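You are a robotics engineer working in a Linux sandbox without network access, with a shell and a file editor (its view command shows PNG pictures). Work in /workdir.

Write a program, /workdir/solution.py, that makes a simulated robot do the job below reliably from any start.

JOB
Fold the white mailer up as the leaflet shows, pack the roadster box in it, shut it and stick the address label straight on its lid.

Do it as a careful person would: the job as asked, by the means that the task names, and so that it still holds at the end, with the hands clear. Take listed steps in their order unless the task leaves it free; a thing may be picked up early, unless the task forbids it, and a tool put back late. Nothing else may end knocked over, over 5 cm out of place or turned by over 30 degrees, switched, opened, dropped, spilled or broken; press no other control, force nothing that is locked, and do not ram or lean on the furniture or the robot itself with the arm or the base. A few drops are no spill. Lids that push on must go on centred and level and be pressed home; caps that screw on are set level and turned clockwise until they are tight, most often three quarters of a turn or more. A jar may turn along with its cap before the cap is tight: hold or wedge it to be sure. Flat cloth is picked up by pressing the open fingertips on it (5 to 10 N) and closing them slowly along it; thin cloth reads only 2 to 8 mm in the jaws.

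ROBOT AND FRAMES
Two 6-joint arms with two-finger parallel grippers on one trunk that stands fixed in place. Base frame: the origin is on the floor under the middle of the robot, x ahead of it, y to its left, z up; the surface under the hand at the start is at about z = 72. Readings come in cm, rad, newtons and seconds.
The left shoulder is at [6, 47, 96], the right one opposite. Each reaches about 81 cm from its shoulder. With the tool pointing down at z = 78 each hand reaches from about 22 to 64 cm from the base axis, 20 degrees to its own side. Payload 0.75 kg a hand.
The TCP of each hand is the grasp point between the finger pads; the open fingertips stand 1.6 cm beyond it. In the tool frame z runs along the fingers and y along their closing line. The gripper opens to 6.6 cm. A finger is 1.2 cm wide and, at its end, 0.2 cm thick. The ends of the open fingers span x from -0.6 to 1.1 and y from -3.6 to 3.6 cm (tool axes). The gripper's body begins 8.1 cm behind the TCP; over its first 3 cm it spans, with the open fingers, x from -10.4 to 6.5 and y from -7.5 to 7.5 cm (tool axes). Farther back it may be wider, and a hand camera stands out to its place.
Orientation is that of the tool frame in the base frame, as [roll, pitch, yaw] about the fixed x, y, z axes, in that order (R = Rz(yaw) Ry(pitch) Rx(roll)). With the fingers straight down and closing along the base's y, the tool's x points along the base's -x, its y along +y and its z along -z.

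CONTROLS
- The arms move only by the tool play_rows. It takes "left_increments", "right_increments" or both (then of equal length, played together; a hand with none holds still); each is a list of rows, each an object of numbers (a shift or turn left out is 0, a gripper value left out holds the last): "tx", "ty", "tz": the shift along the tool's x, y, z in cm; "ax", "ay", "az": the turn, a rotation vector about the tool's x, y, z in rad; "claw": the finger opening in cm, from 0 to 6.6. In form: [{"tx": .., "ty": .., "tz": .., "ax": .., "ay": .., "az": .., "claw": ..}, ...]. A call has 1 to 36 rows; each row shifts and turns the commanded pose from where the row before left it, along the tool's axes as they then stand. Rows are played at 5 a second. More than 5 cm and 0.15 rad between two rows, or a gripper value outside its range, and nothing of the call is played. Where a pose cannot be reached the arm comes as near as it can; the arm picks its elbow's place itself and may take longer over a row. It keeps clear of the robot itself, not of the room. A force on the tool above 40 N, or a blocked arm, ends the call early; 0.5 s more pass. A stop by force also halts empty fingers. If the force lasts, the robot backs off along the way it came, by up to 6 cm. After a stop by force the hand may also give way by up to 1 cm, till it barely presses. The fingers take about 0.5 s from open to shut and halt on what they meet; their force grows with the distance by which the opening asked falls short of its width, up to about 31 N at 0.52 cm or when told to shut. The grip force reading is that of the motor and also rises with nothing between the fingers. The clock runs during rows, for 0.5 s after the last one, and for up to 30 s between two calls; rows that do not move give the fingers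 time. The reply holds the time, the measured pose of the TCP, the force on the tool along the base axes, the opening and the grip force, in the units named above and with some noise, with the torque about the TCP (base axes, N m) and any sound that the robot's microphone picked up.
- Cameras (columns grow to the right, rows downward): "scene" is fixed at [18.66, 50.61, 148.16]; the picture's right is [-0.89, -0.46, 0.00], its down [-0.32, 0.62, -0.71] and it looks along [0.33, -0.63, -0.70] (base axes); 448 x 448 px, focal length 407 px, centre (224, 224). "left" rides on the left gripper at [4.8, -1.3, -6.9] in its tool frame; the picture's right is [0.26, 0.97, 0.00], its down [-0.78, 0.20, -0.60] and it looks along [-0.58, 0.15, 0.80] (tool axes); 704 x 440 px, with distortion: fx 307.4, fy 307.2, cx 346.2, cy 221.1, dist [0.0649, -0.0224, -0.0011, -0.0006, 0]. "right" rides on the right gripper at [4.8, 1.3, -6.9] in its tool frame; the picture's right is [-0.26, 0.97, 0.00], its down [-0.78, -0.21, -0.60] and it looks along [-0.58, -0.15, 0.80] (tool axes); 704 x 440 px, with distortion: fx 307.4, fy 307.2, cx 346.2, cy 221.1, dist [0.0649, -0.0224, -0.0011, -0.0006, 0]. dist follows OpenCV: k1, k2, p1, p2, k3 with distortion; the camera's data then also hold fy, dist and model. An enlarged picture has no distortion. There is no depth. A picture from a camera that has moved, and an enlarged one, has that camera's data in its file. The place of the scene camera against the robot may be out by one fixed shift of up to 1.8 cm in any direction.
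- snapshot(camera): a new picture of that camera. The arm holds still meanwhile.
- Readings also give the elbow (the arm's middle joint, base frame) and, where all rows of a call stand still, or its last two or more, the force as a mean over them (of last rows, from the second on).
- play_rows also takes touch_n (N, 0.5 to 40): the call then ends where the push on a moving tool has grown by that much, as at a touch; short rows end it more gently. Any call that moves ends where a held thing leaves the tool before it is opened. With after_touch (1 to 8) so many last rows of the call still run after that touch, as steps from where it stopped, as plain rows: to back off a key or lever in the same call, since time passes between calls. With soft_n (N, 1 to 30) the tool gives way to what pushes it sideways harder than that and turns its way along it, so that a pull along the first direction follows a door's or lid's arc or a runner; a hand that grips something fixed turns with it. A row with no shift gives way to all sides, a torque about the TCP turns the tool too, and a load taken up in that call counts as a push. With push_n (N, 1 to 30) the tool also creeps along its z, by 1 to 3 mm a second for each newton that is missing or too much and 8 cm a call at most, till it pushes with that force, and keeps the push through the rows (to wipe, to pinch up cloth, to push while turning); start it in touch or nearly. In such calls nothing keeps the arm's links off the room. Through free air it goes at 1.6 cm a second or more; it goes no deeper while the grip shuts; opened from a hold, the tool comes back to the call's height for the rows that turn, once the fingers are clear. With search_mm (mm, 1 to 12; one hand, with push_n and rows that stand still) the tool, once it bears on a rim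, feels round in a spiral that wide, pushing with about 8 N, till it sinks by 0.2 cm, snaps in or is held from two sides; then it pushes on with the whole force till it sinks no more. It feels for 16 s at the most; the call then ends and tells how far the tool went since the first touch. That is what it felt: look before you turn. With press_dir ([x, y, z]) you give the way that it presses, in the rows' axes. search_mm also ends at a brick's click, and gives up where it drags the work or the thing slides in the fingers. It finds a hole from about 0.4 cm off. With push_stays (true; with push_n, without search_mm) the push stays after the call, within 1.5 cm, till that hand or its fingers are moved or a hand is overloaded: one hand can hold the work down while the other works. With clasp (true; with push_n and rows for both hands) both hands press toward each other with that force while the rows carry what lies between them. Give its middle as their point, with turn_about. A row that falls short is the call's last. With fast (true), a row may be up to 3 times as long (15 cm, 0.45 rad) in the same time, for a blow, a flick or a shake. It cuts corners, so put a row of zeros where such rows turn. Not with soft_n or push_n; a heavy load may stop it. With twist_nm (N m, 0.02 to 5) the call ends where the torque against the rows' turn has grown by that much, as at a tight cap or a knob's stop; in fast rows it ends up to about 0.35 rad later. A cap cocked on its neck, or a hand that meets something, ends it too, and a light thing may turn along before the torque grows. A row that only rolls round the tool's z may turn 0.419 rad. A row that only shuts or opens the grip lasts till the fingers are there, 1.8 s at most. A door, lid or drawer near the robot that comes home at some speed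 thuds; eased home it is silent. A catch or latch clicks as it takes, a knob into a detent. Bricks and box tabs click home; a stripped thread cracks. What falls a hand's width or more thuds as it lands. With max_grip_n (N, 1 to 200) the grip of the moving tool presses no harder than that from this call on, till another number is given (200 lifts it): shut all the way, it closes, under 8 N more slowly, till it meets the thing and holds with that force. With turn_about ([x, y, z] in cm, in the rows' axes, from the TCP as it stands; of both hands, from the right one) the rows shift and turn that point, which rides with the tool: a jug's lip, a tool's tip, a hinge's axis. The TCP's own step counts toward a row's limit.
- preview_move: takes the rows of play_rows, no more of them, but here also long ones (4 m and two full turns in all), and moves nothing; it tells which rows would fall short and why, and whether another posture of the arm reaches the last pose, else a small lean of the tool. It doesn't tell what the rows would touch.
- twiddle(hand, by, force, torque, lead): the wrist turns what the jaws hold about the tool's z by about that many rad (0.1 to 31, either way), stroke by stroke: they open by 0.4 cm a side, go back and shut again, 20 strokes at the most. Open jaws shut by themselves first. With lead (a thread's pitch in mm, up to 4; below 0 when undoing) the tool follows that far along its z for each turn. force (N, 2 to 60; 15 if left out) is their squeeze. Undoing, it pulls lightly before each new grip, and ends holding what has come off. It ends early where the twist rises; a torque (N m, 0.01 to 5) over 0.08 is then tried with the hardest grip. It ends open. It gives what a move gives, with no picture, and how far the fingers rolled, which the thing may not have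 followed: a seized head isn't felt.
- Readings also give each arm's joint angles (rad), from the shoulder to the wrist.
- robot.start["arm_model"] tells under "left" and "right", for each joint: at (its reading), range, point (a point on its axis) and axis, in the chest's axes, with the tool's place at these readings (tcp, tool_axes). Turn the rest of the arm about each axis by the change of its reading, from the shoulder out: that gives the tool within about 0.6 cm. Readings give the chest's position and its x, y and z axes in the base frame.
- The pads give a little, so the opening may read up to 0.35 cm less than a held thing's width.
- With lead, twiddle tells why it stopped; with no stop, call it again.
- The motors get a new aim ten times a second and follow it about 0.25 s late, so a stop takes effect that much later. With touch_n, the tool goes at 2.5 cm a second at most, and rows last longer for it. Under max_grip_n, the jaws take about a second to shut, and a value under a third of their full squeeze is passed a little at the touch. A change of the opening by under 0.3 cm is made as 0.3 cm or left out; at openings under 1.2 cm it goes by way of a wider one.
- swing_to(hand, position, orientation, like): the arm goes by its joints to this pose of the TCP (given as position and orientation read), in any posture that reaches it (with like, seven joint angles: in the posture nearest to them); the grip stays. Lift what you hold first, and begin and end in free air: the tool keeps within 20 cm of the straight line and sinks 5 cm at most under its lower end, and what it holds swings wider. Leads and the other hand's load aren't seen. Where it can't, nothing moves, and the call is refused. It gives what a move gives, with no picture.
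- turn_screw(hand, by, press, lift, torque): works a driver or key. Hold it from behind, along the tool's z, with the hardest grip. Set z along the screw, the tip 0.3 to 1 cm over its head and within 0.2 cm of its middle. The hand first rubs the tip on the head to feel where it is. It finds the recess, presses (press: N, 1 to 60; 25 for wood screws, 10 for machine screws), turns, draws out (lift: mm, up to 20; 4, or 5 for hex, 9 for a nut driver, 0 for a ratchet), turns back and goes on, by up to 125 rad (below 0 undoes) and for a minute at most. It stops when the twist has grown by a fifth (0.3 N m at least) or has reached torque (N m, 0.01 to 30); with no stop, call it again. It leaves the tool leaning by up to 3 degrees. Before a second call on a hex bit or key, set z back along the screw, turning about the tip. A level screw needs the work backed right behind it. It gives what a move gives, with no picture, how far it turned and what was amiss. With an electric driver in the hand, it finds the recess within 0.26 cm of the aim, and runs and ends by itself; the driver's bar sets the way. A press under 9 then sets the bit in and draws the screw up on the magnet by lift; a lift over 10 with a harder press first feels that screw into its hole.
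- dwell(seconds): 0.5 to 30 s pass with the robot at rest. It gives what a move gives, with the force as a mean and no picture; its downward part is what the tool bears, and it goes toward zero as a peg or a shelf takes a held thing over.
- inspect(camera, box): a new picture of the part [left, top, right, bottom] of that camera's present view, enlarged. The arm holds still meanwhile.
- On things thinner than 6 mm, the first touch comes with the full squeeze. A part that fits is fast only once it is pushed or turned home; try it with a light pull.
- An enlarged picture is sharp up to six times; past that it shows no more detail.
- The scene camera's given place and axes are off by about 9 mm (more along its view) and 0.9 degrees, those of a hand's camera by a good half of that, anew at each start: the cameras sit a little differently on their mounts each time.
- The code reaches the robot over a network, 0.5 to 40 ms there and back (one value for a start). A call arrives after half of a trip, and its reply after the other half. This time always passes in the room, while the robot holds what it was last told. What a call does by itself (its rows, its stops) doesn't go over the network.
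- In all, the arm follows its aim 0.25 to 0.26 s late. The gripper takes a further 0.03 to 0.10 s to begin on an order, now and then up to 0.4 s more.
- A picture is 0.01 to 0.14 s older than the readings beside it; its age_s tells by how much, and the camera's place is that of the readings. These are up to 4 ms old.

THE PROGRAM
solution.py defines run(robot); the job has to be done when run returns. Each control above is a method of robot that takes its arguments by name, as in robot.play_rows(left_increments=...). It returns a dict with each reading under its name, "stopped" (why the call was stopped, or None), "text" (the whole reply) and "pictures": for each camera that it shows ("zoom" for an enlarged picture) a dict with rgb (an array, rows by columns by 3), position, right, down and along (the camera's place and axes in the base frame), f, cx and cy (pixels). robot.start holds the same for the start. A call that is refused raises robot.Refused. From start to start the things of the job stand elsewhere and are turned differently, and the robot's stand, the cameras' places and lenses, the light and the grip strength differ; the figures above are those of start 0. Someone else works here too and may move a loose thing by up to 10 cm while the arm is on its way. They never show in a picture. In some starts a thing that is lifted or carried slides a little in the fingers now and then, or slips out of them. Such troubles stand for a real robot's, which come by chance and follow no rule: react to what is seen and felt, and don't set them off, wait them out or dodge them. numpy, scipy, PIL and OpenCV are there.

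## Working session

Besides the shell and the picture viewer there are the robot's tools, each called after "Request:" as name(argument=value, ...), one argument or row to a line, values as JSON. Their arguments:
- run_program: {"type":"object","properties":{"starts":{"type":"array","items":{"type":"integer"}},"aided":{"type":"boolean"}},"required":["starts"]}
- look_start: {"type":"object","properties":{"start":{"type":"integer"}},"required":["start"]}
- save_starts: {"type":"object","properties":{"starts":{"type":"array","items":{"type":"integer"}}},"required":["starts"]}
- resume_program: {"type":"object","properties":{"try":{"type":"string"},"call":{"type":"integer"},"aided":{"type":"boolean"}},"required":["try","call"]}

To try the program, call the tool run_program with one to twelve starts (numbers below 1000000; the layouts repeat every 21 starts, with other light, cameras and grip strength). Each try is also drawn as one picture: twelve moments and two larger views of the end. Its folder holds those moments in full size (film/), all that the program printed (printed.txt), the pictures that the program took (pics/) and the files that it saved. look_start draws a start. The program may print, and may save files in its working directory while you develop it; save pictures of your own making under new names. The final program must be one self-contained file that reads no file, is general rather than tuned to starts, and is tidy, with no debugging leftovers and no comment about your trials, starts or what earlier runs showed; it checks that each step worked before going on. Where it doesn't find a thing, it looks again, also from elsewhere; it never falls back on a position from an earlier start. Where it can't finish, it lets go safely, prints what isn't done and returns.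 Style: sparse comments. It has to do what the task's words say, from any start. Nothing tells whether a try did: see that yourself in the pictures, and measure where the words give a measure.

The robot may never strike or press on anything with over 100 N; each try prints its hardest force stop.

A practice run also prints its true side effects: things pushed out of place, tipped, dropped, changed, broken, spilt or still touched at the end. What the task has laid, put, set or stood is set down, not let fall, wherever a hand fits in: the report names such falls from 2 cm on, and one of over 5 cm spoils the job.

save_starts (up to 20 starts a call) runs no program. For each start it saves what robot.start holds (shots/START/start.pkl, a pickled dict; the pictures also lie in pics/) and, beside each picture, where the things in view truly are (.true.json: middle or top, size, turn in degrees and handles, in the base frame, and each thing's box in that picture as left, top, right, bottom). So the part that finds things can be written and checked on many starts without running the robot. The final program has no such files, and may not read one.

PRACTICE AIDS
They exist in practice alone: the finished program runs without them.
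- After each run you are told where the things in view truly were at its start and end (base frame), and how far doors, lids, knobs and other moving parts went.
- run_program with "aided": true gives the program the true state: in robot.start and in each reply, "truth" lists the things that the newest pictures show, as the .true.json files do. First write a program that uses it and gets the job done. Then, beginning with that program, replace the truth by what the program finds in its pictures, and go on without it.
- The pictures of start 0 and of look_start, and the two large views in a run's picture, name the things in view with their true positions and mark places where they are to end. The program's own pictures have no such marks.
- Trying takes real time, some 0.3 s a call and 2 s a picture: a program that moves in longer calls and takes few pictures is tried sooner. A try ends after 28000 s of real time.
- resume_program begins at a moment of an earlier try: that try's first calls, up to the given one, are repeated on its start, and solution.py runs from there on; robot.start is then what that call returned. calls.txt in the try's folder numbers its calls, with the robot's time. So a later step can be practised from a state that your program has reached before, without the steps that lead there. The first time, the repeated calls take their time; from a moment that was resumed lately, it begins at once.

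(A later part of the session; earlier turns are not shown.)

Request:
run_program(
  starts=[109,121,122,123,124,125,126,127,128,129,130,131],
)

```text
start 109: the program ran to its end; ended at 1309 s after 921 calls; force stops 0; side effects: none; picture: runs/173_start109/film.png
truly, at the start (base frame, cm): white mailer middle [37.1, -18.5, 72.1], turned -36.0 degrees; roadster box middle [49.3, 21.7, 73.7], turned 88.0 degrees; white mailer inside top [37.3, -18.1, 72.3], turned -36.0 degrees; address label middle [41.1, -39.3, 79.5], turned -119.0 degrees; label feeder middle [44.9, -41.4, 75.7], turned -119.0 degrees; white mailer left lid wing middle [38.5, -0.6, 72.1], turned to 0.0 degrees (shut 90.0, open 0.0); white mailer left back ear middle [32.8, -6.1, 72.1], turned to 0.0 degrees (shut 90.0, open 0.0); white mailer right front ear middle [41.4, -30.9, 72.1], turned to -0.0 degrees (shut 90.0, open 0.0); white mailer lid middle [46.0, -6.2, 72.1], turned to -0.0 degrees (shut 90.0, open 0.0); white mailer tuck flap middle [50.2, -0.5, 72.1], turned to 0.0 degrees (shut 90.0, open 0.0); white mailer left wall top middle [25.8, -10.2, 72.1], turned to 0.0 degrees (shut 90.0, open 0.0); white mailer left inner wall middle [23.6, -8.7, 72.1], turned to 0.0 degrees (shut 90.0, open 0.0); white mailer back wall middle [41.6, -12.3, 72.1], turned to -0.0 degrees (shut 90.0, open 0.0); white mailer right wall top middle [48.4, -26.7, 72.1], turned to 0.0 degrees (shut 90.0, open 0.0); white mailer right inner wall middle [50.6, -28.3, 72.1], turned to 0.0 degrees (shut 90.0, open 0.0); white mailer left outer wall middle [28.0, -11.8, 72.1], turned to -0.0 degrees (shut 90.0, open 0.0)
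truly, at the end (base frame, cm): white mailer middle [39.8, -1.2, 72.1], turned -90.0 degrees; white mailer inside top [40.2, -1.2, 72.3], turned -90.0 degrees; address label middle [40.2, -3.1, 76.9], turned -90.0 degrees; label feeder middle [44.9, -41.4, 75.7], turned -119.0 degrees; white mailer right wall top middle [39.8, -9.7, 77.0], turned to 87.6 degrees (shut 90.0, open 0.0); white mailer left wall top middle [39.9, 7.3, 77.0], turned to 85.2 degrees (shut 90.0, open 0.0); white mailer right outer wall middle [39.8, -10.1, 74.6], turned to 89.4 degrees (shut 90.0, open 0.0); white mailer left outer wall middle [39.9, 7.6, 74.6], turned to 89.4 degrees (shut 90.0, open 0.0); white mailer right inner wall middle [39.8, -9.4, 74.6], turned to 91.5 degrees (shut 90.0, open 0.0); white mailer right lid wing middle [39.8, -9.0, 75.0], turned to 88.6 degrees (shut 90.0, open 0.0); white mailer left inner wall middle [39.9, 6.9, 74.7], turned to 93.9 degrees (shut 90.0, open 0.0); white mailer left lid wing middle [39.9, 6.5, 75.0], turned to 91.1 degrees (shut 90.0, open 0.0); white mailer front wall middle [34.6, -1.2, 74.5], turned to 89.3 degrees (shut 90.0, open 0.0); white mailer tuck flap middle [34.9, -1.2, 74.4], turned to 88.0 degrees (shut 90.0, open 0.0); white mailer lid middle [39.9, -1.2, 76.7], turned to 91.4 degrees (shut 90.0, open 0.0)
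truly, parts that move: white mailer left lid wing turns from 90 (shut) to 0 (open) degrees: 0 at the start, 0 to 169.3 on the way, 91.1 at the end; white mailer left back ear turns from 90 (shut) to 0 (open) degrees: 0 at the start, -6.1 to 144.3 on the way, 89.5 at the end; white mailer right front ear turns from 90 (shut) to 0 (open) degrees: -0 at the start, -38.8 to 135.7 on the way, 89.4 at the end; white mailer lid turns from 90 (shut) to 0 (open) degrees: -0 at the start, -17 to 91.5 on the way, 91.4 at the end; white mailer tuck flap turns from 90 (shut) to 0 (open) degrees: 0 at the start, 0 to 126.4 on the way, 88 at the end; white mailer left wall top turns from 90 (shut) to 0 (open) degrees: 0 at the start, 0 to 98.4 on the way, 85.2 at the end; white mailer left inner wall turns from 90 (shut) to 0 (open) degrees: 0 at the start, 0 to 99 on the way, 93.9 at the end; white mailer back wall turns from 90 (shut) to 0 (open) degrees: -0 at the start, -0 to 135.2 on the way, 91.2 at the end
Trying again: the roadster box is not held

start 121: the program ran to its end; ended at 1205 s after 818 calls; force stops 0; side effects: none; picture: runs/173_start121/film.png
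truly, at the start (base frame, cm): white mailer middle [31.0, -11.9, 72.1], turned -121.0 degrees; roadster box middle [48.2, 21.9, 73.7], turned -100.0 degrees; white mailer inside top [31.3, -12.1, 72.3], turned -121.0 degrees; address label middle [54.7, -40.7, 79.5], turned -107.0 degrees; white mailer left inner wall middle [39.5, 2.4, 72.1], turned to 0.0 degrees (shut 90.0, open 0.0); white mailer left wall top middle [38.1, 0.1, 72.1], turned to 0.0 degrees (shut 90.0, open 0.0); white mailer left outer wall middle [36.7, -2.2, 72.1], turned to -0.0 degrees (shut 90.0, open 0.0); white mailer left front ear middle [30.0, 1.2, 72.1], turned to -0.0 degrees (shut 90.0, open 0.0); white mailer left back ear middle [42.9, -6.5, 72.1], turned to 0.0 degrees (shut 90.0, open 0.0); white mailer right lid wing middle [39.3, -27.8, 72.1], turned to 0.0 degrees (shut 90.0, open 0.0); white mailer left lid wing middle [48.9, -11.6, 72.1], turned to 0.0 degrees (shut 90.0, open 0.0); white mailer right back ear middle [31.9, -25.0, 72.1], turned to 0.0 degrees (shut 90.0, open 0.0); white mailer lid middle [44.0, -19.6, 72.1], turned to -0.0 degrees (shut 90.0, open 0.0); white mailer front wall middle [24.4, -8.0, 72.1], turned to 0.0 degrees (shut 90.0, open 0.0); white mailer tuck flap middle [50.1, -23.3, 72.1], turned to 0.0 degrees (shut 90.0, open 0.0); white mailer back wall middle [37.5, -15.8, 72.1], turned to -0.0 degrees (shut 90.0, open 0.0)
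truly, at the end (base frame, cm): white mailer inside top [40.3, -0.5, 72.3], turned -89.0 degrees; address label middle [40.3, -2.5, 76.9], turned -90.0 degrees; white mailer right wall top middle [40.0, -9.0, 77.0], turned to 88.4 degrees (shut 90.0, open 0.0); white mailer left wall top middle [39.8, 8.0, 77.0], turned to 82.8 degrees (shut 90.0, open 0.0); white mailer right outer wall middle [40.0, -9.3, 74.6], turned to 89.4 degrees (shut 90.0, open 0.0); label feeder middle [58.8, -42.0, 75.7], turned -107.0 degrees; white mailer left outer wall middle [39.8, 8.4, 74.6], turned to 89.4 degrees (shut 90.0, open 0.0); white mailer right inner wall middle [40.0, -8.6, 74.6], turned to 90.8 degrees (shut 90.0, open 0.0); white mailer right lid wing middle [40.0, -8.2, 75.0], turned to 88.6 degrees (shut 90.0, open 0.0); white mailer left inner wall middle [39.8, 7.7, 74.7], turned to 96.3 degrees (shut 90.0, open 0.0); white mailer left lid wing middle [39.8, 7.3, 75.0], turned to 88.7 degrees (shut 90.0, open 0.0); white mailer front wall middle [34.6, -0.5, 74.5], turned to 89.4 degrees (shut 90.0, open 0.0); white mailer tuck flap middle [34.9, -0.6, 74.4], turned to 88.0 degrees (shut 90.0, open 0.0); white mailer lid middle [40.0, -0.5, 76.7], turned to 91.4 degrees (shut 90.0, open 0.0)
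truly, parts that move: white mailer left inner wall turns from 90 (shut) to 0 (open) degrees: 0 at the start, 0 to 111.8 on the way, 96.3 at the end; white mailer left wall top turns from 90 (shut) to 0 (open) degrees: 0 at the start, 0 to 98.7 on the way, 82.8 at the end; white mailer left outer wall turns from 90 (shut) to 0 (open) degrees: -0 at the start, -0 to 90.6 on the way, 89.4 at the end; white mailer left front ear turns from 90 (shut) to 0 (open) degrees: -0 at the start, -30.2 to 130.3 on the way, 89.4 at the end; white mailer left back ear turns from 90 (shut) to 0 (open) degrees: 0 at the start, -5.7 to 139.7 on the way, 89.5 at the end; white mailer right lid wing turns from 90 (shut) to 0 (open) degrees: 0 at the start, 0 to 164.1 on the way, 88.6 at the end; white mailer left lid wing turns from 90 (shut) to 0 (open) degrees: 0 at the start, -0.3 to 163.1 on the way, 88.7 at the end; white mailer right back ear turns from 90 (shut) to 0 (open) degrees: 0 at the start, -1.4 to 138.9 on the way, 89.4 at the end

start 122: the program ran to its end; ended at 1648 s after 1143 calls; force stops 1, the hardest at 40 N; side effects: none; picture: runs/173_start122/film.png
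truly, at the start (base frame, cm): white mailer middle [36.6, -10.0, 72.1], turned -119.0 degrees; roadster box middle [51.1, 19.2, 73.7], turned -19.0 degrees; white mailer inside top [37.0, -10.2, 72.3], turned -119.0 degrees; address label middle [46.9, -38.4, 79.5], turned -56.0 degrees; white mailer left front ear middle [35.4, 3.1, 72.1], turned to -0.0 degrees (shut 90.0, open 0.0); label feeder middle [50.5, -36.0, 75.7], turned -56.0 degrees; white mailer left wall top middle [43.5, 2.2, 72.1], turned to 0.0 degrees (shut 90.0, open 0.0); white mailer left outer wall middle [42.2, -0.2, 72.1], turned to -0.0 degrees (shut 90.0, open 0.0); white mailer left inner wall middle [44.8, 4.5, 72.1], turned to 0.0 degrees (shut 90.0, open 0.0); white mailer right back ear middle [37.9, -23.0, 72.1], turned to 0.0 degrees (shut 90.0, open 0.0); white mailer right lid wing middle [45.3, -25.7, 72.1], turned to 0.0 degrees (shut 90.0, open 0.0); white mailer front wall middle [30.0, -6.2, 72.1], turned to 0.0 degrees (shut 90.0, open 0.0); white mailer right inner wall middle [28.4, -24.5, 72.1], turned to 0.0 degrees (shut 90.0, open 0.0); white mailer right wall top middle [29.8, -22.1, 72.1], turned to 0.0 degrees (shut 90.0, open 0.0); white mailer right outer wall middle [31.1, -19.8, 72.1], turned to -0.0 degrees (shut 90.0, open 0.0); white mailer left back ear middle [48.5, -4.3, 72.1], turned to 0.0 degrees (shut 90.0, open 0.0)
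truly, at the end (base frame, cm): white mailer middle [40.7, -0.4, 72.1], turned -90.0 degrees; white mailer inside top [41.1, -0.4, 72.3], turned -90.0 degrees; address label middle [41.2, -2.5, 76.9], turned -89.0 degrees; label feeder middle [50.5, -35.9, 75.7], turned -56.0 degrees; white mailer right wall top middle [40.8, -9.0, 77.0], turned to 88.2 degrees (shut 90.0, open 0.0); white mailer left wall top middle [40.6, 8.1, 77.0], turned to 81.3 degrees (shut 90.0, open 0.0); white mailer right outer wall middle [40.8, -9.3, 74.6], turned to 89.4 degrees (shut 90.0, open 0.0); white mailer left outer wall middle [40.6, 8.4, 74.6], turned to 89.5 degrees (shut 90.0, open 0.0); white mailer right inner wall middle [40.8, -8.6, 74.6], turned to 91.0 degrees (shut 90.0, open 0.0); white mailer right lid wing middle [40.8, -8.2, 75.0], turned to 88.6 degrees (shut 90.0, open 0.0); white mailer left inner wall middle [40.6, 7.7, 74.7], turned to 97.8 degrees (shut 90.0, open 0.0); white mailer left lid wing middle [40.7, 7.2, 75.0], turned to 90.8 degrees (shut 90.0, open 0.0); white mailer front wall middle [35.4, -0.5, 74.5], turned to 89.4 degrees (shut 90.0, open 0.0); white mailer tuck flap middle [35.7, -0.5, 74.4], turned to 88.0 degrees (shut 90.0, open 0.0); white mailer lid middle [40.8, -0.4, 76.7], turned to 91.4 degrees (shut 90.0, open 0.0)
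truly, parts that move: white mailer left front ear turns from 90 (shut) to 0 (open) degrees: -0 at the start, -33.3 to 136.5 on the way, 89.4 at the end; white mailer left wall top turns from 90 (shut) to 0 (open) degrees: 0 at the start, 0 to 99.1 on the way, 81.3 at the end; white mailer left outer wall turns from 90 (shut) to 0 (open) degrees: -0 at the start, -0 to 90.5 on the way, 89.5 at the end; white mailer left inner wall turns from 90 (shut) to 0 (open) degrees: 0 at the start, 0 to 112.1 on the way, 97.8 at the end; white mailer right back ear turns from 90 (shut) to 0 (open) degrees: 0 at the start, -1.4 to 138.6 on the way, 89.4 at the end; white mailer right lid wing turns from 90 (shut) to 0 (open) degrees: 0 at the start, 0 to 164 on the way, 88.6 at the end; white mailer front wall turns from 90 (shut) to 0 (open) degrees: 0 at the start, 0 to 149.7 on the way, 89.4 at the end; white mailer right inner wall turns from 90 (shut) to 0 (open) degrees: 0 at the start, 0 to 99.3 on the way, 91 at the end
Trying again: stopped in row 5 (right hand): the arm was blocked; the commanded pose is now the measured one
Trying again: the fingers missed the card
Trying again: stopped in row 9 (left hand): the force on the tool passed its limit at 40 N (the readings are from after the stop); the commanded pose is now the measured one

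start 123: the program ran to its end; ended at 1227 s after 864 calls; force stops 0; side effects: none; picture: runs/173_start123/film.png
truly, at the start (base frame, cm): white mailer middle [32.9, -2.8, 72.1], turned -75.0 degrees; roadster box middle [56.7, 20.3, 73.7], turned -138.0 degrees; white mailer inside top [33.3, -2.7, 72.3], turned -75.0 degrees; address label middle [52.7, -31.3, 79.5], turned -125.0 degrees; white mailer left back ear middle [37.3, 9.6, 72.1], turned to 0.0 degrees (shut 90.0, open 0.0); white mailer left lid wing middle [45.2, 10.3, 72.1], turned to 0.0 degrees (shut 90.0, open 0.0); white mailer right wall top middle [36.6, -16.3, 72.1], turned to 0.0 degrees (shut 90.0, open 0.0); white mailer right inner wall middle [37.3, -18.9, 72.1], turned to 0.0 degrees (shut 90.0, open 0.0); white mailer left wall top middle [29.2, 10.7, 72.1], turned to 0.0 degrees (shut 90.0, open 0.0); white mailer right outer wall middle [35.9, -13.6, 72.1], turned to -0.0 degrees (shut 90.0, open 0.0); white mailer left outer wall middle [29.9, 8.1, 72.1], turned to -0.0 degrees (shut 90.0, open 0.0); white mailer left inner wall middle [28.5, 13.3, 72.1], turned to 0.0 degrees (shut 90.0, open 0.0); white mailer right back ear middle [43.0, -11.2, 72.1], turned to 0.0 degrees (shut 90.0, open 0.0); white mailer back wall middle [40.3, -0.8, 72.1], turned to -0.0 degrees (shut 90.0, open 0.0); white mailer right front ear middle [28.5, -15.1, 72.1], turned to -0.0 degrees (shut 90.0, open 0.0); white mailer lid middle [47.5, 1.2, 72.1], turned to -0.0 degrees (shut 90.0, open 0.0)
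truly, at the end (base frame, cm): white mailer middle [38.7, 0.3, 72.1], turned -90.0 degrees; white mailer inside top [39.1, 0.3, 72.3], turned -90.0 degrees; address label middle [38.8, -1.8, 76.9], turned -90.0 degrees; label feeder middle [56.2, -33.8, 75.7], turned -125.0 degrees; white mailer left wall top middle [38.8, 8.9, 77.0], turned to 84.3 degrees (shut 90.0, open 0.0); white mailer right wall top middle [38.7, -8.2, 77.0], turned to 88.6 degrees (shut 90.0, open 0.0); white mailer left outer wall middle [38.8, 9.2, 74.6], turned to 89.4 degrees (shut 90.0, open 0.0); white mailer right outer wall middle [38.7, -8.5, 74.6], turned to 89.4 degrees (shut 90.0, open 0.0); white mailer left inner wall middle [38.8, 8.5, 74.7], turned to 94.8 degrees (shut 90.0, open 0.0); white mailer left lid wing middle [38.8, 8.0, 75.0], turned to 90.3 degrees (shut 90.0, open 0.0); white mailer right inner wall middle [38.7, -7.8, 74.6], turned to 90.5 degrees (shut 90.0, open 0.0); white mailer right lid wing middle [38.7, -7.3, 75.0], turned to 92.7 degrees (shut 90.0, open 0.0); white mailer front wall middle [33.4, 0.4, 74.5], turned to 89.3 degrees (shut 90.0, open 0.0); white mailer tuck flap middle [33.7, 0.3, 74.4], turned to 88.1 degrees (shut 90.0, open 0.0); white mailer lid middle [38.8, 0.3, 76.7], turned to 91.4 degrees (shut 90.0, open 0.0)
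truly, parts that move: white mailer left back ear turns from 90 (shut) to 0 (open) degrees: 0 at the start, -6.3 to 143.6 on the way, 89.5 at the end; white mailer left lid wing turns from 90 (shut) to 0 (open) degrees: 0 at the start, -0.2 to 169.5 on the way, 90.3 at the end; white mailer right wall top turns from 90 (shut) to 0 (open) degrees: 0 at the start, 0 to 99.3 on the way, 88.6 at the end; white mailer right inner wall turns from 90 (shut) to 0 (open) degrees: 0 at the start, 0 to 109.3 on the way, 90.5 at the end; white mailer left wall top turns from 90 (shut) to 0 (open) degrees: 0 at the start, 0 to 99 on the way, 84.3 at the end; white mailer right outer wall turns from 90 (shut) to 0 (open) degrees: -0 at the start, -0 to 90.5 on the way, 89.4 at the end; white mailer left outer wall turns from 90 (shut) to 0 (open) degrees: -0 at the start, -0.1 to 90.5 on the way, 89.4 at the end; white mailer left inner wall turns from 90 (shut) to 0 (open) degrees: 0 at the start, 0 to 108.4 on the way, 94.8 at the end
Trying again: the roadster box is not held

start 124: the program ran to its end; ended at 1398 s after 957 calls; force stops 0; side effects: none; picture: runs/173_start124/film.png
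truly, at the start (base frame, cm): white mailer middle [28.4, -5.6, 72.1], turned -103.0 degrees; roadster box middle [50.2, 19.4, 73.7], turned 73.0 degrees; white mailer inside top [28.8, -5.7, 72.3], turned -103.0 degrees; address label middle [43.2, -33.8, 79.5], turned -84.0 degrees; white mailer left inner wall middle [32.1, 10.6, 72.1], turned to 0.0 degrees (shut 90.0, open 0.0); white mailer left back ear middle [38.1, 3.2, 72.1], turned to 0.0 degrees (shut 90.0, open 0.0); white mailer left wall top middle [31.5, 8.0, 72.1], turned to 0.0 degrees (shut 90.0, open 0.0); white mailer left outer wall middle [30.9, 5.3, 72.1], turned to -0.0 degrees (shut 90.0, open 0.0); white mailer left lid wing middle [45.3, 0.2, 72.1], turned to 0.0 degrees (shut 90.0, open 0.0); white mailer right back ear middle [33.3, -17.8, 72.1], turned to 0.0 degrees (shut 90.0, open 0.0); white mailer right lid wing middle [41.2, -18.2, 72.1], turned to 0.0 degrees (shut 90.0, open 0.0); label feeder middle [47.5, -33.4, 75.7], turned -84.0 degrees; white mailer right wall top middle [25.3, -19.3, 72.1], turned to 0.0 degrees (shut 90.0, open 0.0); white mailer right outer wall middle [25.9, -16.6, 72.1], turned to -0.0 degrees (shut 90.0, open 0.0); white mailer right inner wall middle [24.7, -21.9, 72.1], turned to 0.0 degrees (shut 90.0, open 0.0); white mailer left front ear middle [23.4, 6.5, 72.1], turned to -0.0 degrees (shut 90.0, open 0.0)
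truly, at the end (base frame, cm): white mailer inside top [41.4, -0.9, 72.3], turned -90.0 degrees; address label middle [41.3, -3.1, 76.9], turned -90.0 degrees; label feeder middle [47.5, -33.4, 75.7], turned -85.0 degrees; white mailer right wall top middle [41.0, -9.4, 77.0], turned to 87.3 degrees (shut 90.0, open 0.0); white mailer right outer wall middle [41.0, -9.7, 74.6], turned to 89.4 degrees (shut 90.0, open 0.0); white mailer left wall top middle [40.9, 7.6, 77.0], turned to 82.2 degrees (shut 90.0, open 0.0); white mailer right inner wall middle [41.0, -9.0, 74.6], turned to 91.9 degrees (shut 90.0, open 0.0); white mailer right lid wing middle [41.0, -8.6, 75.0], turned to 88.6 degrees (shut 90.0, open 0.0); white mailer left outer wall middle [40.9, 8.0, 74.6], turned to 89.5 degrees (shut 90.0, open 0.0); white mailer left inner wall middle [40.9, 7.3, 74.7], turned to 96.9 degrees (shut 90.0, open 0.0); blue t-shirt middle [51.3, -62.1, 75.2], its own corners (two of the hem, then the upper outer ends) [[43.4, -62.5, 72.1], [50.6, -61.7, 72.1], [56.2, -71.9, 72.1], [45.8, -54.4, 72.1]], the middle of its top edge [59.7, -64.3, 72.5], 21% lying open; white mailer left lid wing middle [40.9, 6.8, 75.0], turned to 90.6 degrees (shut 90.0, open 0.0); red price sign middle [24.0, -75.0, 73.7], turned -90.0 degrees; green size sign middle [32.0, -75.0, 73.7], turned -90.0 degrees; white mailer front wall middle [35.7, -0.9, 74.5], turned to 89.4 degrees (shut 90.0, open 0.0); white mailer tuck flap middle [36.0, -0.9, 74.4], turned to 88.0 degrees (shut 90.0, open 0.0)
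truly, parts that move: white mailer left inner wall turns from 90 (shut) to 0 (open) degrees: 0 at the start, 0 to 109.2 on the way, 96.9 at the end; white mailer left back ear turns from 90 (shut) to 0 (open) degrees: 0 at the start, -6.5 to 137.8 on the way, 89.5 at the end; white mailer left wall top turns from 90 (shut) to 0 (open) degrees: 0 at the start, 0 to 98.3 on the way, 82.2 at the end; white mailer left outer wall turns from 90 (shut) to 0 (open) degrees: -0 at the start, -0.1 to 90.5 on the way, 89.5 at the end; white mailer left lid wing turns from 90 (shut) to 0 (open) degrees: 0 at the start, -0.2 to 169.3 on the way, 90.6 at the end; white mailer right back ear turns from 90 (shut) to 0 (open) degrees: 0 at the start, -1.3 to 139.6 on the way, 89.4 at the end; white mailer right lid wing turns from 90 (shut) to 0 (open) degrees: 0 at the start, 0 to 166 on the way, 88.6 at the end; white mailer right wall top turns from 90 (shut) to 0 (open) degrees: 0 at the start, 0 to 98.6 on the way, 87.3 at the end

start 125: the program ran to its end; ended at 1227 s after 844 calls; force stops 0; side effects: none; picture: runs/173_start125/film.png
truly, at the start (base frame, cm): white mailer middle [30.1, -7.4, 72.1], turned -106.0 degrees; roadster box middle [50.6, 15.0, 73.7], turned -12.0 degrees; white mailer inside top [30.4, -7.5, 72.3], turned -106.0 degrees; address label middle [49.6, -35.3, 79.5], turned -126.0 degrees; white mailer left inner wall middle [34.6, 8.6, 72.1], turned to 0.0 degrees (shut 90.0, open 0.0); white mailer left wall top middle [33.9, 6.1, 72.1], turned to 0.0 degrees (shut 90.0, open 0.0); white mailer left outer wall middle [33.1, 3.4, 72.1], turned to -0.0 degrees (shut 90.0, open 0.0); white mailer left back ear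 middle [40.2, 0.9, 72.1], turned to 0.0 degrees (shut 90.0, open 0.0); white mailer left front ear middle [25.8, 5.0, 72.1], turned to -0.0 degrees (shut 90.0, open 0.0); white mailer left lid wing middle [47.3, -2.5, 72.1], turned to 0.0 degrees (shut 90.0, open 0.0); white mailer right lid wing middle [42.1, -20.6, 72.1], turned to 0.0 degrees (shut 90.0, open 0.0); white mailer right back ear middle [34.3, -19.8, 72.1], turned to 0.0 degrees (shut 90.0, open 0.0); white mailer back wall middle [37.4, -9.5, 72.1], turned to -0.0 degrees (shut 90.0, open 0.0); white mailer right wall top middle [26.2, -20.8, 72.1], turned to 0.0 degrees (shut 90.0, open 0.0); white mailer right inner wall middle [25.5, -23.4, 72.1], turned to 0.0 degrees (shut 90.0, open 0.0); white mailer right outer wall middle [27.0, -18.2, 72.1], turned to -0.0 degrees (shut 90.0, open 0.0)
truly, at the end (base frame, cm): white mailer middle [40.1, -0.3, 72.1], turned -88.0 degrees; white mailer inside top [40.5, -0.3, 72.3], turned -88.0 degrees; address label middle [40.5, -2.2, 76.9], turned -87.0 degrees; label feeder middle [53.1, -37.9, 75.7], turned -126.0 degrees; white mailer right wall top middle [40.4, -8.9, 77.0], turned to 87.6 degrees (shut 90.0, open 0.0); white mailer right outer wall middle [40.4, -9.2, 74.6], turned to 89.4 degrees (shut 90.0, open 0.0); white mailer left wall top middle [39.7, 8.2, 77.0], turned to 81.5 degrees (shut 90.0, open 0.0); white mailer right inner wall middle [40.4, -8.5, 74.6], turned to 91.6 degrees (shut 90.0, open 0.0); white mailer right lid wing middle [40.4, -8.1, 75.0], turned to 88.8 degrees (shut 90.0, open 0.0); white mailer left outer wall middle [39.7, 8.5, 74.6], turned to 89.5 degrees (shut 90.0, open 0.0); white mailer left inner wall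 middle [39.8, 7.8, 74.7], turned to 97.6 degrees (shut 90.0, open 0.0); white mailer left lid wing middle [39.8, 7.4, 75.0], turned to 89.4 degrees (shut 90.0, open 0.0); blue t-shirt middle [51.3, -67.1, 75.2], its own corners (two of the hem, then the upper outer ends) [[43.4, -67.5, 72.1], [50.6, -66.7, 72.1], [56.2, -76.9, 72.1], [45.8, -59.4, 72.1]], the middle of its top edge [59.7, -69.3, 72.5], 21% lying open; white mailer front wall middle [34.8, -0.5, 74.5], turned to 89.4 degrees (shut 90.0, open 0.0); white mailer tuck flap middle [35.1, -0.6, 74.4], turned to 88.0 degrees (shut 90.0, open 0.0); white mailer lid middle [40.1, -0.3, 76.7], turned to 91.4 degrees (shut 90.0, open 0.0)
truly, parts that move: white mailer left inner wall turns from 90 (shut) to 0 (open) degrees: 0 at the start, 0 to 109.4 on the way, 97.6 at the end; white mailer left wall top turns from 90 (shut) to 0 (open) degrees: 0 at the start, 0 to 98 on the way, 81.5 at the end; white mailer left outer wall turns from 90 (shut) to 0 (open) degrees: -0 at the start, -0.1 to 90.6 on the way, 89.5 at the end; white mailer left back ear turns from 90 (shut) to 0 (open) degrees: 0 at the start, -6.4 to 145 on the way, 89.5 at the end; white mailer left front ear turns from 90 (shut) to 0 (open) degrees: -0 at the start, -18.5 to 132.7 on the way, 89.4 at the end; white mailer left lid wing turns from 90 (shut) to 0 (open) degrees: 0 at the start, -0.1 to 163.7 on the way, 89.4 at the end; white mailer right lid wing turns from 90 (shut) to 0 (open) degrees: 0 at the start, -0.1 to 165.1 on the way, 88.8 at the end; white mailer right back ear turns from 90 (shut) to 0 (open) degrees: 0 at the start, -1.4 to 142.1 on the way, 89.4 at the end

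start 126: the program ran to its end; ended at 1324 s after 923 calls; force stops 0; side effects: none; picture: runs/173_start126/film.png
truly, at the start (base frame, cm): white mailer middle [37.8, -5.1, 72.1], turned -73.0 degrees; roadster box middle [53.3, 22.5, 73.7], turned 136.0 degrees; white mailer inside top [38.2, -5.0, 72.3], turned -73.0 degrees; address label middle [51.1, -34.1, 79.5], turned -127.0 degrees; white mailer right inner wall middle [42.8, -21.0, 72.1], turned to 0.0 degrees (shut 90.0, open 0.0); white mailer right wall top middle [42.0, -18.4, 72.1], turned to 0.0 degrees (shut 90.0, open 0.0); label feeder middle [54.5, -36.7, 75.7], turned -127.0 degrees; white mailer right outer wall middle [41.2, -15.8, 72.1], turned to -0.0 degrees (shut 90.0, open 0.0); white mailer right back ear middle [48.2, -13.1, 72.1], turned to 0.0 degrees (shut 90.0, open 0.0); white mailer front wall middle [30.5, -7.4, 72.1], turned to 0.0 degrees (shut 90.0, open 0.0); white mailer right lid wing middle [55.2, -9.5, 72.1], turned to 0.0 degrees (shut 90.0, open 0.0); white mailer back wall middle [45.1, -2.8, 72.1], turned to -0.0 degrees (shut 90.0, open 0.0); white mailer lid middle [52.3, -0.6, 72.1], turned to -0.0 degrees (shut 90.0, open 0.0); white mailer left front ear middle [27.4, 2.9, 72.1], turned to -0.0 degrees (shut 90.0, open 0.0); white mailer left outer wall middle [34.4, 5.6, 72.1], turned to -0.0 degrees (shut 90.0, open 0.0); white mailer tuck flap middle [59.1, 1.6, 72.1], turned to 0.0 degrees (shut 90.0, open 0.0)
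truly, at the end (base frame, cm): white mailer middle [40.3, -1.1, 72.1], turned -91.0 degrees; white mailer inside top [40.7, -1.1, 72.3], turned -91.0 degrees; address label middle [40.5, -3.2, 76.9], turned -91.0 degrees; label feeder middle [54.5, -36.7, 75.7], turned -127.0 degrees; white mailer right wall top middle [40.1, -9.6, 76.9], turned to 91.8 degrees (shut 90.0, open 0.0); white mailer left wall top middle [40.5, 7.4, 77.0], turned to 82.7 degrees (shut 90.0, open 0.0); white mailer right outer wall middle [40.1, -10.0, 74.6], turned to 89.4 degrees (shut 90.0, open 0.0); white mailer left outer wall middle [40.5, 7.7, 74.6], turned to 89.4 degrees (shut 90.0, open 0.0); white mailer right inner wall middle [40.2, -9.3, 74.6], turned to 87.3 degrees (shut 90.0, open 0.0); white mailer right lid wing middle [40.2, -8.9, 75.0], turned to 88.6 degrees (shut 90.0, open 0.0); white mailer left inner wall middle [40.5, 7.0, 74.7], turned to 96.4 degrees (shut 90.0, open 0.0); white mailer left lid wing middle [40.5, 6.6, 75.0], turned to 90.6 degrees (shut 90.0, open 0.0); white mailer front wall middle [35.0, -1.0, 74.5], turned to 89.3 degrees (shut 90.0, open 0.0); white mailer tuck flap middle [35.3, -1.0, 74.4], turned to 88.0 degrees (shut 90.0, open 0.0); white mailer lid middle [40.4, -1.1, 76.7], turned to 91.4 degrees (shut 90.0, open 0.0)
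truly, parts that move: white mailer right inner wall turns from 90 (shut) to 0 (open) degrees: 0 at the start, 0 to 107.8 on the way, 87.3 at the end; white mailer right wall top turns from 90 (shut) to 0 (open) degrees: 0 at the start, 0 to 99.3 on the way, 91.8 at the end; white mailer right outer wall turns from 90 (shut) to 0 (open) degrees: -0 at the start, -0.1 to 90.5 on the way, 89.4 at the end; white mailer right back ear turns from 90 (shut) to 0 (open) degrees: 0 at the start, -1.3 to 139.5 on the way, 89.4 at the end; white mailer front wall turns from 90 (shut) to 0 (open) degrees: 0 at the start, 0 to 145.6 on the way, 89.3 at the end; white mailer right lid wing turns from 90 (shut) to 0 (open) degrees: 0 at the start, 0 to 165.1 on the way, 88.6 at the end; white mailer back wall turns from 90 (shut) to 0 (open) degrees: -0 at the start, -0 to 135.3 on the way, 91.2 at the end; white mailer lid turns from 90 (shut) to 0 (open) degrees: -0 at the start, -16.9 to 91.5 on the way, 91.4 at the end
Trying again: the roadster box is not held

start 127: the program ran to its end; ended at 1322 s after 914 calls; force stops 0; side effects: none; picture: runs/173_start127/film.png
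truly, at the start (base frame, cm): white mailer middle [32.9, -14.3, 72.1], turned -121.0 degrees; roadster box middle [53.3, 19.5, 73.7], turned 170.0 degrees; white mailer inside top [33.3, -14.5, 72.3], turned -121.0 degrees; address label middle [55.3, -39.5, 79.5], turned -72.0 degrees; white mailer right lid wing middle [41.1, -30.3, 72.1], turned to 0.0 degrees (shut 90.0, open 0.0); white mailer left front ear middle [32.0, -1.3, 72.1], turned to -0.0 degrees (shut 90.0, open 0.0); white mailer left inner wall middle [41.5, -0.1, 72.1], turned to 0.0 degrees (shut 90.0, open 0.0); white mailer left wall top middle [40.1, -2.4, 72.1], turned to 0.0 degrees (shut 90.0, open 0.0); white mailer right back ear middle [33.8, -27.4, 72.1], turned to 0.0 degrees (shut 90.0, open 0.0); white mailer left outer wall middle [38.7, -4.7, 72.1], turned to -0.0 degrees (shut 90.0, open 0.0); white mailer lid middle [45.9, -22.2, 72.1], turned to -0.0 degrees (shut 90.0, open 0.0); white mailer tuck flap middle [52.0, -25.9, 72.1], turned to 0.0 degrees (shut 90.0, open 0.0); label feeder middle [59.4, -38.1, 75.7], turned -72.0 degrees; white mailer back wall middle [39.5, -18.3, 72.1], turned to -0.0 degrees (shut 90.0, open 0.0); white mailer right wall top middle [25.7, -26.3, 72.1], turned to 0.0 degrees (shut 90.0, open 0.0); white mailer right outer wall middle [27.1, -24.0, 72.1], turned to -0.0 degrees (shut 90.0, open 0.0)
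truly, at the end (base frame, cm): white mailer middle [39.5, -0.7, 72.1], turned -91.0 degrees; white mailer inside top [39.9, -0.7, 72.3], turned -91.0 degrees; address label middle [39.9, -2.9, 76.9], turned -91.0 degrees; white mailer right wall top middle [39.4, -9.2, 77.0], turned to 88.5 degrees (shut 90.0, open 0.0); white mailer left wall top middle [39.6, 7.8, 77.0], turned to 82.3 degrees (shut 90.0, open 0.0); white mailer right outer wall middle [39.4, -9.5, 74.6], turned to 89.4 degrees (shut 90.0, open 0.0); white mailer right inner wall middle [39.5, -8.8, 74.6], turned to 90.6 degrees (shut 90.0, open 0.0); white mailer right lid wing middle [39.5, -8.4, 75.0], turned to 88.6 degrees (shut 90.0, open 0.0); white mailer left outer wall middle [39.6, 8.2, 74.6], turned to 89.5 degrees (shut 90.0, open 0.0); white mailer left inner wall middle [39.6, 7.5, 74.7], turned to 96.8 degrees (shut 90.0, open 0.0); white mailer left lid wing middle [39.6, 7.0, 75.0], turned to 89.2 degrees (shut 90.0, open 0.0); label feeder middle [59.4, -38.1, 75.7], turned -72.0 degrees; white mailer front wall middle [34.2, -0.6, 74.5], turned to 89.4 degrees (shut 90.0, open 0.0); white mailer tuck flap middle [34.5, -0.7, 74.4], turned to 88.0 degrees (shut 90.0, open 0.0); white mailer lid middle [39.6, -0.7, 76.7], turned to 91.4 degrees (shut 90.0, open 0.0)
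truly, parts that move: white mailer right lid wing turns from 90 (shut) to 0 (open) degrees: 0 at the start, 0 to 163.9 on the way, 88.6 at the end; white mailer left front ear turns from 90 (shut) to 0 (open) degrees: -0 at the start, -33.6 to 139.1 on the way, 89.4 at the end; white mailer left inner wall turns from 90 (shut) to 0 (open) degrees: 0 at the start, 0 to 109.9 on the way, 96.8 at the end; white mailer left wall top turns from 90 (shut) to 0 (open) degrees: 0 at the start, 0 to 98.6 on the way, 82.3 at the end; white mailer right back ear turns from 90 (shut) to 0 (open) degrees: 0 at the start, -0.2 to 139.3 on the way, 89.4 at the end; white mailer left outer wall turns from 90 (shut) to 0 (open) degrees: -0 at the start, -0 to 90.5 on the way, 89.5 at the end; white mailer lid turns from 90 (shut) to 0 (open) degrees: -0 at the start, -11.9 to 91.5 on the way, 91.4 at the end; white mailer tuck flap turns from 90 (shut) to 0 (open) degrees: 0 at the start, -0.3 to 125.6 on the way, 88 at the end

start 128: the program ran to its end; ended at 1191 s after 819 calls; force stops 0; side effects: none; picture: runs/173_start128/film.png
truly, at the start (base frame, cm): white mailer middle [26.8, -6.6, 72.1], turned -90.0 degrees; roadster box middle [45.3, 11.2, 73.7], turned -39.0 degrees; white mailer inside top [27.2, -6.6, 72.3], turned -90.0 degrees; address label middle [41.4, -34.8, 79.5], turned -98.0 degrees; label feeder middle [45.7, -35.4, 75.7], turned -98.0 degrees; white mailer right back ear middle [34.3, -17.4, 72.1], turned to 0.0 degrees (shut 90.0, open 0.0); white mailer right lid wing middle [42.1, -16.1, 72.1], turned to 0.0 degrees (shut 90.0, open 0.0); white mailer right inner wall middle [26.8, -23.3, 72.1], turned to 0.0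 degrees (shut 90.0, open 0.0); white mailer right wall top middle [26.8, -20.6, 72.1], turned to 0.0 degrees (shut 90.0, open 0.0); white mailer right outer wall middle [26.8, -17.9, 72.1], turned to -0.0 degrees (shut 90.0, open 0.0); white mailer left wall top middle [26.9, 7.4, 72.1], turned to 0.0 degrees (shut 90.0, open 0.0); white mailer left outer wall middle [26.9, 4.6, 72.1], turned to -0.0 degrees (shut 90.0, open 0.0); white mailer left inner wall middle [26.9, 10.0, 72.1], turned to 0.0 degrees (shut 90.0, open 0.0); white mailer left back ear middle [34.4, 4.1, 72.1], turned to 0.0 degrees (shut 90.0, open 0.0); white mailer left front ear middle [19.4, 4.2, 72.1], turned to -0.0 degrees (shut 90.0, open 0.0); white mailer lid middle [42.0, -6.7, 72.1], turned to -0.0 degrees (shut 90.0, open 0.0)
truly, at the end (base frame, cm): white mailer inside top [40.7, -0.8, 72.3], turned -91.0 degrees; address label middle [40.6, -2.8, 76.9], turned -91.0 degrees; label feeder middle [45.7, -35.4, 75.7], turned -98.0 degrees; white mailer right wall top middle [40.1, -9.3, 77.0], turned to 89.3 degrees (shut 90.0, open 0.0); white mailer left wall top middle [40.5, 7.8, 77.0], turned to 81.5 degrees (shut 90.0, open 0.0); white mailer right outer wall middle [40.1, -9.6, 74.6], turned to 89.4 degrees (shut 90.0, open 0.0); white mailer right inner wall middle [40.1, -8.9, 74.6], turned to 89.8 degrees (shut 90.0, open 0.0); white mailer right lid wing middle [40.1, -8.5, 75.0], turned to 89.4 degrees (shut 90.0, open 0.0); white mailer left outer wall middle [40.5, 8.1, 74.6], turned to 89.5 degrees (shut 90.0, open 0.0); white mailer left inner wall middle [40.5, 7.4, 74.7], turned to 97.5 degrees (shut 90.0, open 0.0); white mailer left lid wing middle [40.5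, 6.9, 75.0], turned to 89.3 degrees (shut 90.0, open 0.0); white mailer front wall middle [35.0, -0.7, 74.5], turned to 89.4 degrees (shut 90.0, open 0.0); white mailer tuck flap middle [35.3, -0.7, 74.4], turned to 88.0 degrees (shut 90.0, open 0.0); white mailer lid middle [40.4, -0.8, 76.7], turned to 91.4 degrees (shut 90.0, open 0.0)
truly, parts that move: white mailer right back ear turns from 90 (shut) to 0 (open) degrees: 0 at the start, -1.1 to 136.8 on the way, 89.4 at the end; white mailer right lid wing turns from 90 (shut) to 0 (open) degrees: 0 at the start, 0 to 166 on the way, 89.4 at the end; white mailer right inner wall turns from 90 (shut) to 0 (open) degrees: 0 at the start, 0 to 108.5 on the way, 89.8 at the end; white mailer right wall top turns from 90 (shut) to 0 (open) degrees: 0 at the start, 0 to 99.3 on the way, 89.3 at the end; white mailer right outer wall turns from 90 (shut) to 0 (open) degrees: -0 at the start, -0.1 to 90.5 on the way, 89.4 at the end; white mailer left wall top turns from 90 (shut) to 0 (open) degrees: 0 at the start, 0 to 98.5 on the way, 81.5 at the end; white mailer left outer wall turns from 90 (shut) to 0 (open) degrees: -0 at the start, -0.1 to 90.6 on the way, 89.5 at the end; white mailer left inner wall turns from 90 (shut) to 0 (open) degrees: 0 at the start, 0 to 111 on the way, 97.5 at the end

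start 129: the program ran to its end; ended at 1332 s after 912 calls; force stops 0; side effects: none; picture: runs/173_start129/film.png
truly, at the start (base frame, cm): white mailer middle [37.0, -5.6, 72.1], turned -107.0 degrees; roadster box middle [53.1, 20.5, 73.7], turned -110.0 degrees; white mailer inside top [37.4, -5.7, 72.3], turned -107.0 degrees; address label middle [51.1, -35.5, 79.5], turned -67.0 degrees; label feeder middle [55.0, -33.8, 75.7], turned -67.0 degrees; white mailer right back ear middle [41.0, -18.1, 72.1], turned to 0.0 degrees (shut 90.0, open 0.0); white mailer right lid wing middle [48.8, -19.1, 72.1], turned to 0.0 degrees (shut 90.0, open 0.0); white mailer right inner wall middle [32.1, -21.6, 72.1], turned to 0.0 degrees (shut 90.0, open 0.0); white mailer right wall top middle [32.9, -19.0, 72.1], turned to 0.0 degrees (shut 90.0, open 0.0); white mailer right outer wall middle [33.7, -16.4, 72.1], turned to -0.0 degrees (shut 90.0, open 0.0); white mailer left front ear middle [33.0, 6.9, 72.1], turned to -0.0 degrees (shut 90.0, open 0.0); white mailer left outer wall middle [40.3, 5.1, 72.1], turned to -0.0 degrees (shut 90.0, open 0.0); white mailer left wall top middle [41.1, 7.7, 72.1], turned to 0.0 degrees (shut 90.0, open 0.0); white mailer left inner wall middle [41.9, 10.3, 72.1], turned to 0.0 degrees (shut 90.0, open 0.0); white mailer lid middle [51.4, -10.1, 72.1], turned to -0.0 degrees (shut 90.0, open 0.0); white mailer back wall middle [44.3, -7.9, 72.1], turned to -0.0 degrees (shut 90.0, open 0.0)
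truly, at the end (base frame, cm): white mailer middle [39.4, 0.1, 72.1], turned -89.0 degrees; white mailer inside top [39.8, 0.2, 72.3], turned -89.0 degrees; address label middle [39.6, -1.9, 76.9], turned -89.0 degrees; label feeder middle [55.0, -33.8, 75.7], turned -67.0 degrees; white mailer right wall top middle [39.6, -8.4, 77.0], turned to 89.9 degrees (shut 90.0, open 0.0); white mailer left wall top middle [39.2, 8.7, 77.0], turned to 83.1 degrees (shut 90.0, open 0.0); white mailer right outer wall middle [39.6, -8.7, 74.6], turned to 89.4 degrees (shut 90.0, open 0.0); white mailer left outer wall middle [39.2, 9.0, 74.6], turned to 89.4 degrees (shut 90.0, open 0.0); white mailer right inner wall middle [39.6, -8.0, 74.6], turned to 89.3 degrees (shut 90.0, open 0.0); white mailer left inner wall middle [39.3, 8.3, 74.7], turned to 96.0 degrees (shut 90.0, open 0.0); white mailer right lid wing middle [39.6, -7.6, 75.0], turned to 89.6 degrees (shut 90.0, open 0.0); white mailer left lid wing middle [39.3, 7.9, 75.0], turned to 88.7 degrees (shut 90.0, open 0.0); white mailer front wall middle [34.2, 0.0, 74.5], turned to 89.3 degrees (shut 90.0, open 0.0); white mailer tuck flap middle [34.5, 0.0, 74.4], turned to 88.0 degrees (shut 90.0, open 0.0); white mailer lid middle [39.5, 0.1, 76.7], turned to 91.4 degrees (shut 90.0, open 0.0)
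truly, parts that move: white mailer right back ear turns from 90 (shut) to 0 (open) degrees: 0 at the start, -1.4 to 146.7 on the way, 89.4 at the end; white mailer right lid wing turns from 90 (shut) to 0 (open) degrees: 0 at the start, 0 to 167 on the way, 89.6 at the end; white mailer right inner wall turns from 90 (shut) to 0 (open) degrees: 0 at the start, 0 to 107.8 on the way, 89.3 at the end; white mailer right wall top turns from 90 (shut) to 0 (open) degrees: 0 at the start, 0 to 99.4 on the way, 89.9 at the end; white mailer right outer wall turns from 90 (shut) to 0 (open) degrees: -0 at the start, -0.1 to 90.5 on the way, 89.4 at the end; white mailer left front ear turns from 90 (shut) to 0 (open) degrees: -0 at the start, -30.7 to 132 on the way, 89.4 at the end; white mailer left outer wall turns from 90 (shut) to 0 (open) degrees: -0 at the start, -0.1 to 90.5 on the way, 89.4 at the end; white mailer left wall top turns from 90 (shut) to 0 (open) degrees: 0 at the start, 0 to 99.2 on the way, 83.1 at the end

start 130: the program ran to its end; ended at 1288 s after 890 calls; force stops 0; side effects: none; picture: runs/173_start130/film.png
truly, at the start (base frame, cm): white mailer middle [37.1, -18.5, 72.1], turned -36.0 degrees; roadster box middle [49.3, 21.7, 73.7], turned 88.0 degrees; white mailer inside top [37.3, -18.1, 72.3], turned -36.0 degrees; address label middle [41.1, -39.3, 79.5], turned -119.0 degrees; white mailer left lid wing middle [38.5, -0.6, 72.1], turned to 0.0 degrees (shut 90.0, open 0.0); white mailer left back ear middle [32.8, -6.1, 72.1], turned to 0.0 degrees (shut 90.0, open 0.0); white mailer tuck flap middle [50.2, -0.5, 72.1], turned to 0.0 degrees (shut 90.0, open 0.0); white mailer lid middle [46.0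, -6.2, 72.1], turned to -0.0 degrees (shut 90.0, open 0.0); white mailer left inner wall middle [23.6, -8.7, 72.1], turned to 0.0 degrees (shut 90.0, open 0.0); white mailer left wall top middle [25.8, -10.2, 72.1], turned to 0.0 degrees (shut 90.0, open 0.0); white mailer back wall middle [41.6, -12.3, 72.1], turned to -0.0 degrees (shut 90.0, open 0.0); white mailer left outer wall middle [28.0, -11.8, 72.1], turned to -0.0 degrees (shut 90.0, open 0.0); label feeder middle [44.9, -41.4, 75.7], turned -119.0 degrees; white mailer front wall middle [32.6, -24.6, 72.1], turned to 0.0 degrees (shut 90.0, open 0.0); white mailer right front ear middle [41.4, -30.9, 72.1], turned to -0.0 degrees (shut 90.0, open 0.0); white mailer right lid wing middle [53.7, -11.7, 72.1], turned to 0.0 degrees (shut 90.0, open 0.0)
truly, at the end (base frame, cm): white mailer inside top [40.7, -1.4, 72.3], turned -91.0 degrees; address label middle [40.9, -3.4, 76.9], turned -90.0 degrees; label feeder middle [44.9, -41.4, 75.7], turned -119.0 degrees; white mailer right wall top middle [40.2, -9.9, 77.0], turned to 88.5 degrees (shut 90.0, open 0.0); white mailer left wall top middle [40.4, 7.1, 77.0], turned to 85.1 degrees (shut 90.0, open 0.0); white mailer right outer wall middle [40.2, -10.2, 74.6], turned to 89.4 degrees (shut 90.0, open 0.0); white mailer right inner wall middle [40.2, -9.5, 74.6], turned to 90.7 degrees (shut 90.0, open 0.0); white mailer right lid wing middle [40.2, -9.1, 75.0], turned to 88.6 degrees (shut 90.0, open 0.0); white mailer left outer wall middle [40.4, 7.5, 74.6], turned to 89.4 degrees (shut 90.0, open 0.0); white mailer left inner wall middle [40.4, 6.8, 74.7], turned to 94.1 degrees (shut 90.0, open 0.0); white mailer left lid wing middle [40.4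, 6.3, 75.0], turned to 89.3 degrees (shut 90.0, open 0.0); white mailer front wall middle [35.0, -1.3, 74.5], turned to 89.3 degrees (shut 90.0, open 0.0); white mailer tuck flap middle [35.3, -1.3, 74.4], turned to 88.1 degrees (shut 90.0, open 0.0); white mailer lid middle [40.3, -1.4, 76.7], turned to 91.4 degrees (shut 90.0, open 0.0)
truly, parts that move: white mailer left lid wing turns from 90 (shut) to 0 (open) degrees: 0 at the start, -0.1 to 167.2 on the way, 89.3 at the end; white mailer left back ear turns from 90 (shut) to 0 (open) degrees: 0 at the start, -6.3 to 140.9 on the way, 89.5 at the end; white mailer tuck flap turns from 90 (shut) to 0 (open) degrees: 0 at the start, -0.8 to 129.2 on the way, 88.1 at the end; white mailer lid turns from 90 (shut) to 0 (open) degrees: -0 at the start, -14.8 to 91.5 on the way, 91.4 at the end; white mailer left inner wall turns from 90 (shut) to 0 (open) degrees: 0 at the start, 0 to 103.8 on the way, 94.1 at the end; white mailer left wall top turns from 90 (shut) to 0 (open) degrees: 0 at the start, 0 to 99.3 on the way, 85.1 at the end; white mailer back wall turns from 90 (shut) to 0 (open) degrees: -0 at the start, -0 to 135.2 on the way, 91.2 at the end; white mailer left outer wall turns from 90 (shut) to 0 (open) degrees: -0 at the start, -0.1 to 90.6 on the way, 89.4 at the end

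start 131: the program ran to its end; ended at 1253 s after 853 calls; force stops 0; side effects: none; picture: runs/173_start131/film.png
truly, at the start (base frame, cm): white mailer middle [32.4, -2.4, 72.1], turned -83.0 degrees; roadster box middle [56.9, 15.1, 73.7], turned -73.0 degrees; white mailer inside top [32.8, -2.4, 72.3], turned -83.0 degrees; address label middle [48.8, -32.6, 79.5], turned -107.0 degrees; white mailer right inner wall middle [34.3, -19.0, 72.1], turned to 0.0 degrees (shut 90.0, open 0.0); white mailer right wall top middle [34.0, -16.3, 72.1], turned to 0.0 degrees (shut 90.0, open 0.0); white mailer right outer wall middle [33.7, -13.6, 72.1], turned to -0.0 degrees (shut 90.0, open 0.0); white mailer right back ear middle [41.1, -12.2, 72.1], turned to 0.0 degrees (shut 90.0, open 0.0); white mailer right front ear middle [26.2, -14.0, 72.1], turned to -0.0 degrees (shut 90.0, open 0.0); white mailer right lid wing middle [48.7, -10.0, 72.1], turned to 0.0 degrees (shut 90.0, open 0.0); label feeder middle [52.9, -33.9, 75.7], turned -107.0 degrees; white mailer back wall middle [40.0, -1.5, 72.1], turned to -0.0 degrees (shut 90.0, open 0.0); white mailer front wall middle [24.8, -3.3, 72.1], turned to 0.0 degrees (shut 90.0, open 0.0); white mailer lid middle [47.4, -0.7, 72.1], turned to -0.0 degrees (shut 90.0, open 0.0); white mailer tuck flap middle [54.5, 0.2, 72.1], turned to 0.0 degrees (shut 90.0, open 0.0); white mailer left outer wall middle [31.1, 8.8, 72.1], turned to -0.0 degrees (shut 90.0, open 0.0)
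truly, at the end (base frame, cm): white mailer middle [39.8, -0.8, 72.1], turned -91.0 degrees; white mailer inside top [40.2, -0.8, 72.3], turned -91.0 degrees; address label middle [40.0, -2.8, 76.9], turned -90.0 degrees; label feeder middle [52.9, -33.9, 75.7], turned -107.0 degrees; white mailer right wall top middle [39.7, -9.3, 77.0], turned to 89.2 degrees (shut 90.0, open 0.0); white mailer left wall top middle [40.0, 7.8, 77.0], turned to 81.8 degrees (shut 90.0, open 0.0); white mailer right outer wall middle [39.7, -9.6, 74.6], turned to 89.4 degrees (shut 90.0, open 0.0); white mailer right inner wall middle [39.7, -8.9, 74.6], turned to 90.0 degrees (shut 90.0, open 0.0); white mailer left outer wall middle [40.0, 8.1, 74.6], turned to 89.5 degrees (shut 90.0, open 0.0); white mailer right lid wing middle [39.7, -8.5, 75.0], turned to 89.3 degrees (shut 90.0, open 0.0); white mailer left inner wall middle [40.0, 7.4, 74.7], turned to 97.3 degrees (shut 90.0, open 0.0); white mailer left lid wing middle [40.0, 7.0, 75.0], turned to 89.3 degrees (shut 90.0, open 0.0); white mailer front wall middle [34.6, -0.7, 74.5], turned to 89.4 degrees (shut 90.0, open 0.0); white mailer tuck flap middle [34.9, -0.7, 74.4], turned to 88.0 degrees (shut 90.0, open 0.0); white mailer lid middle [39.9, -0.8, 76.7], turned to 91.4 degrees (shut 90.0, open 0.0)
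truly, parts that move: white mailer right inner wall turns from 90 (shut) to 0 (open) degrees: 0 at the start, 0 to 108.3 on the way, 90 at the end; white mailer right wall top turns from 90 (shut) to 0 (open) degrees: 0 at the start, 0 to 99 on the way, 89.2 at the end; white mailer right outer wall turns from 90 (shut) to 0 (open) degrees: -0 at the start, -0 to 90.5 on the way, 89.4 at the end; white mailer right back ear turns from 90 (shut) to 0 (open) degrees: 0 at the start, -1.3 to 137 on the way, 89.4 at the end; white mailer right front ear turns from 90 (shut) to 0 (open) degrees: -0 at the start, -40.6 to 137.5 on the way, 89.4 at the end; white mailer right lid wing turns from 90 (shut) to 0 (open) degrees: 0 at the start, 0 to 165.4 on the way, 89.3 at the end; white mailer back wall turns from 90 (shut) to 0 (open) degrees: -0 at the start, -0 to 135.3 on the way, 91.2 at the end; white mailer front wall turns from 90 (shut) to 0 (open) degrees: 0 at the start, 0 to 149.5 on the way, 89.4 at the end
```

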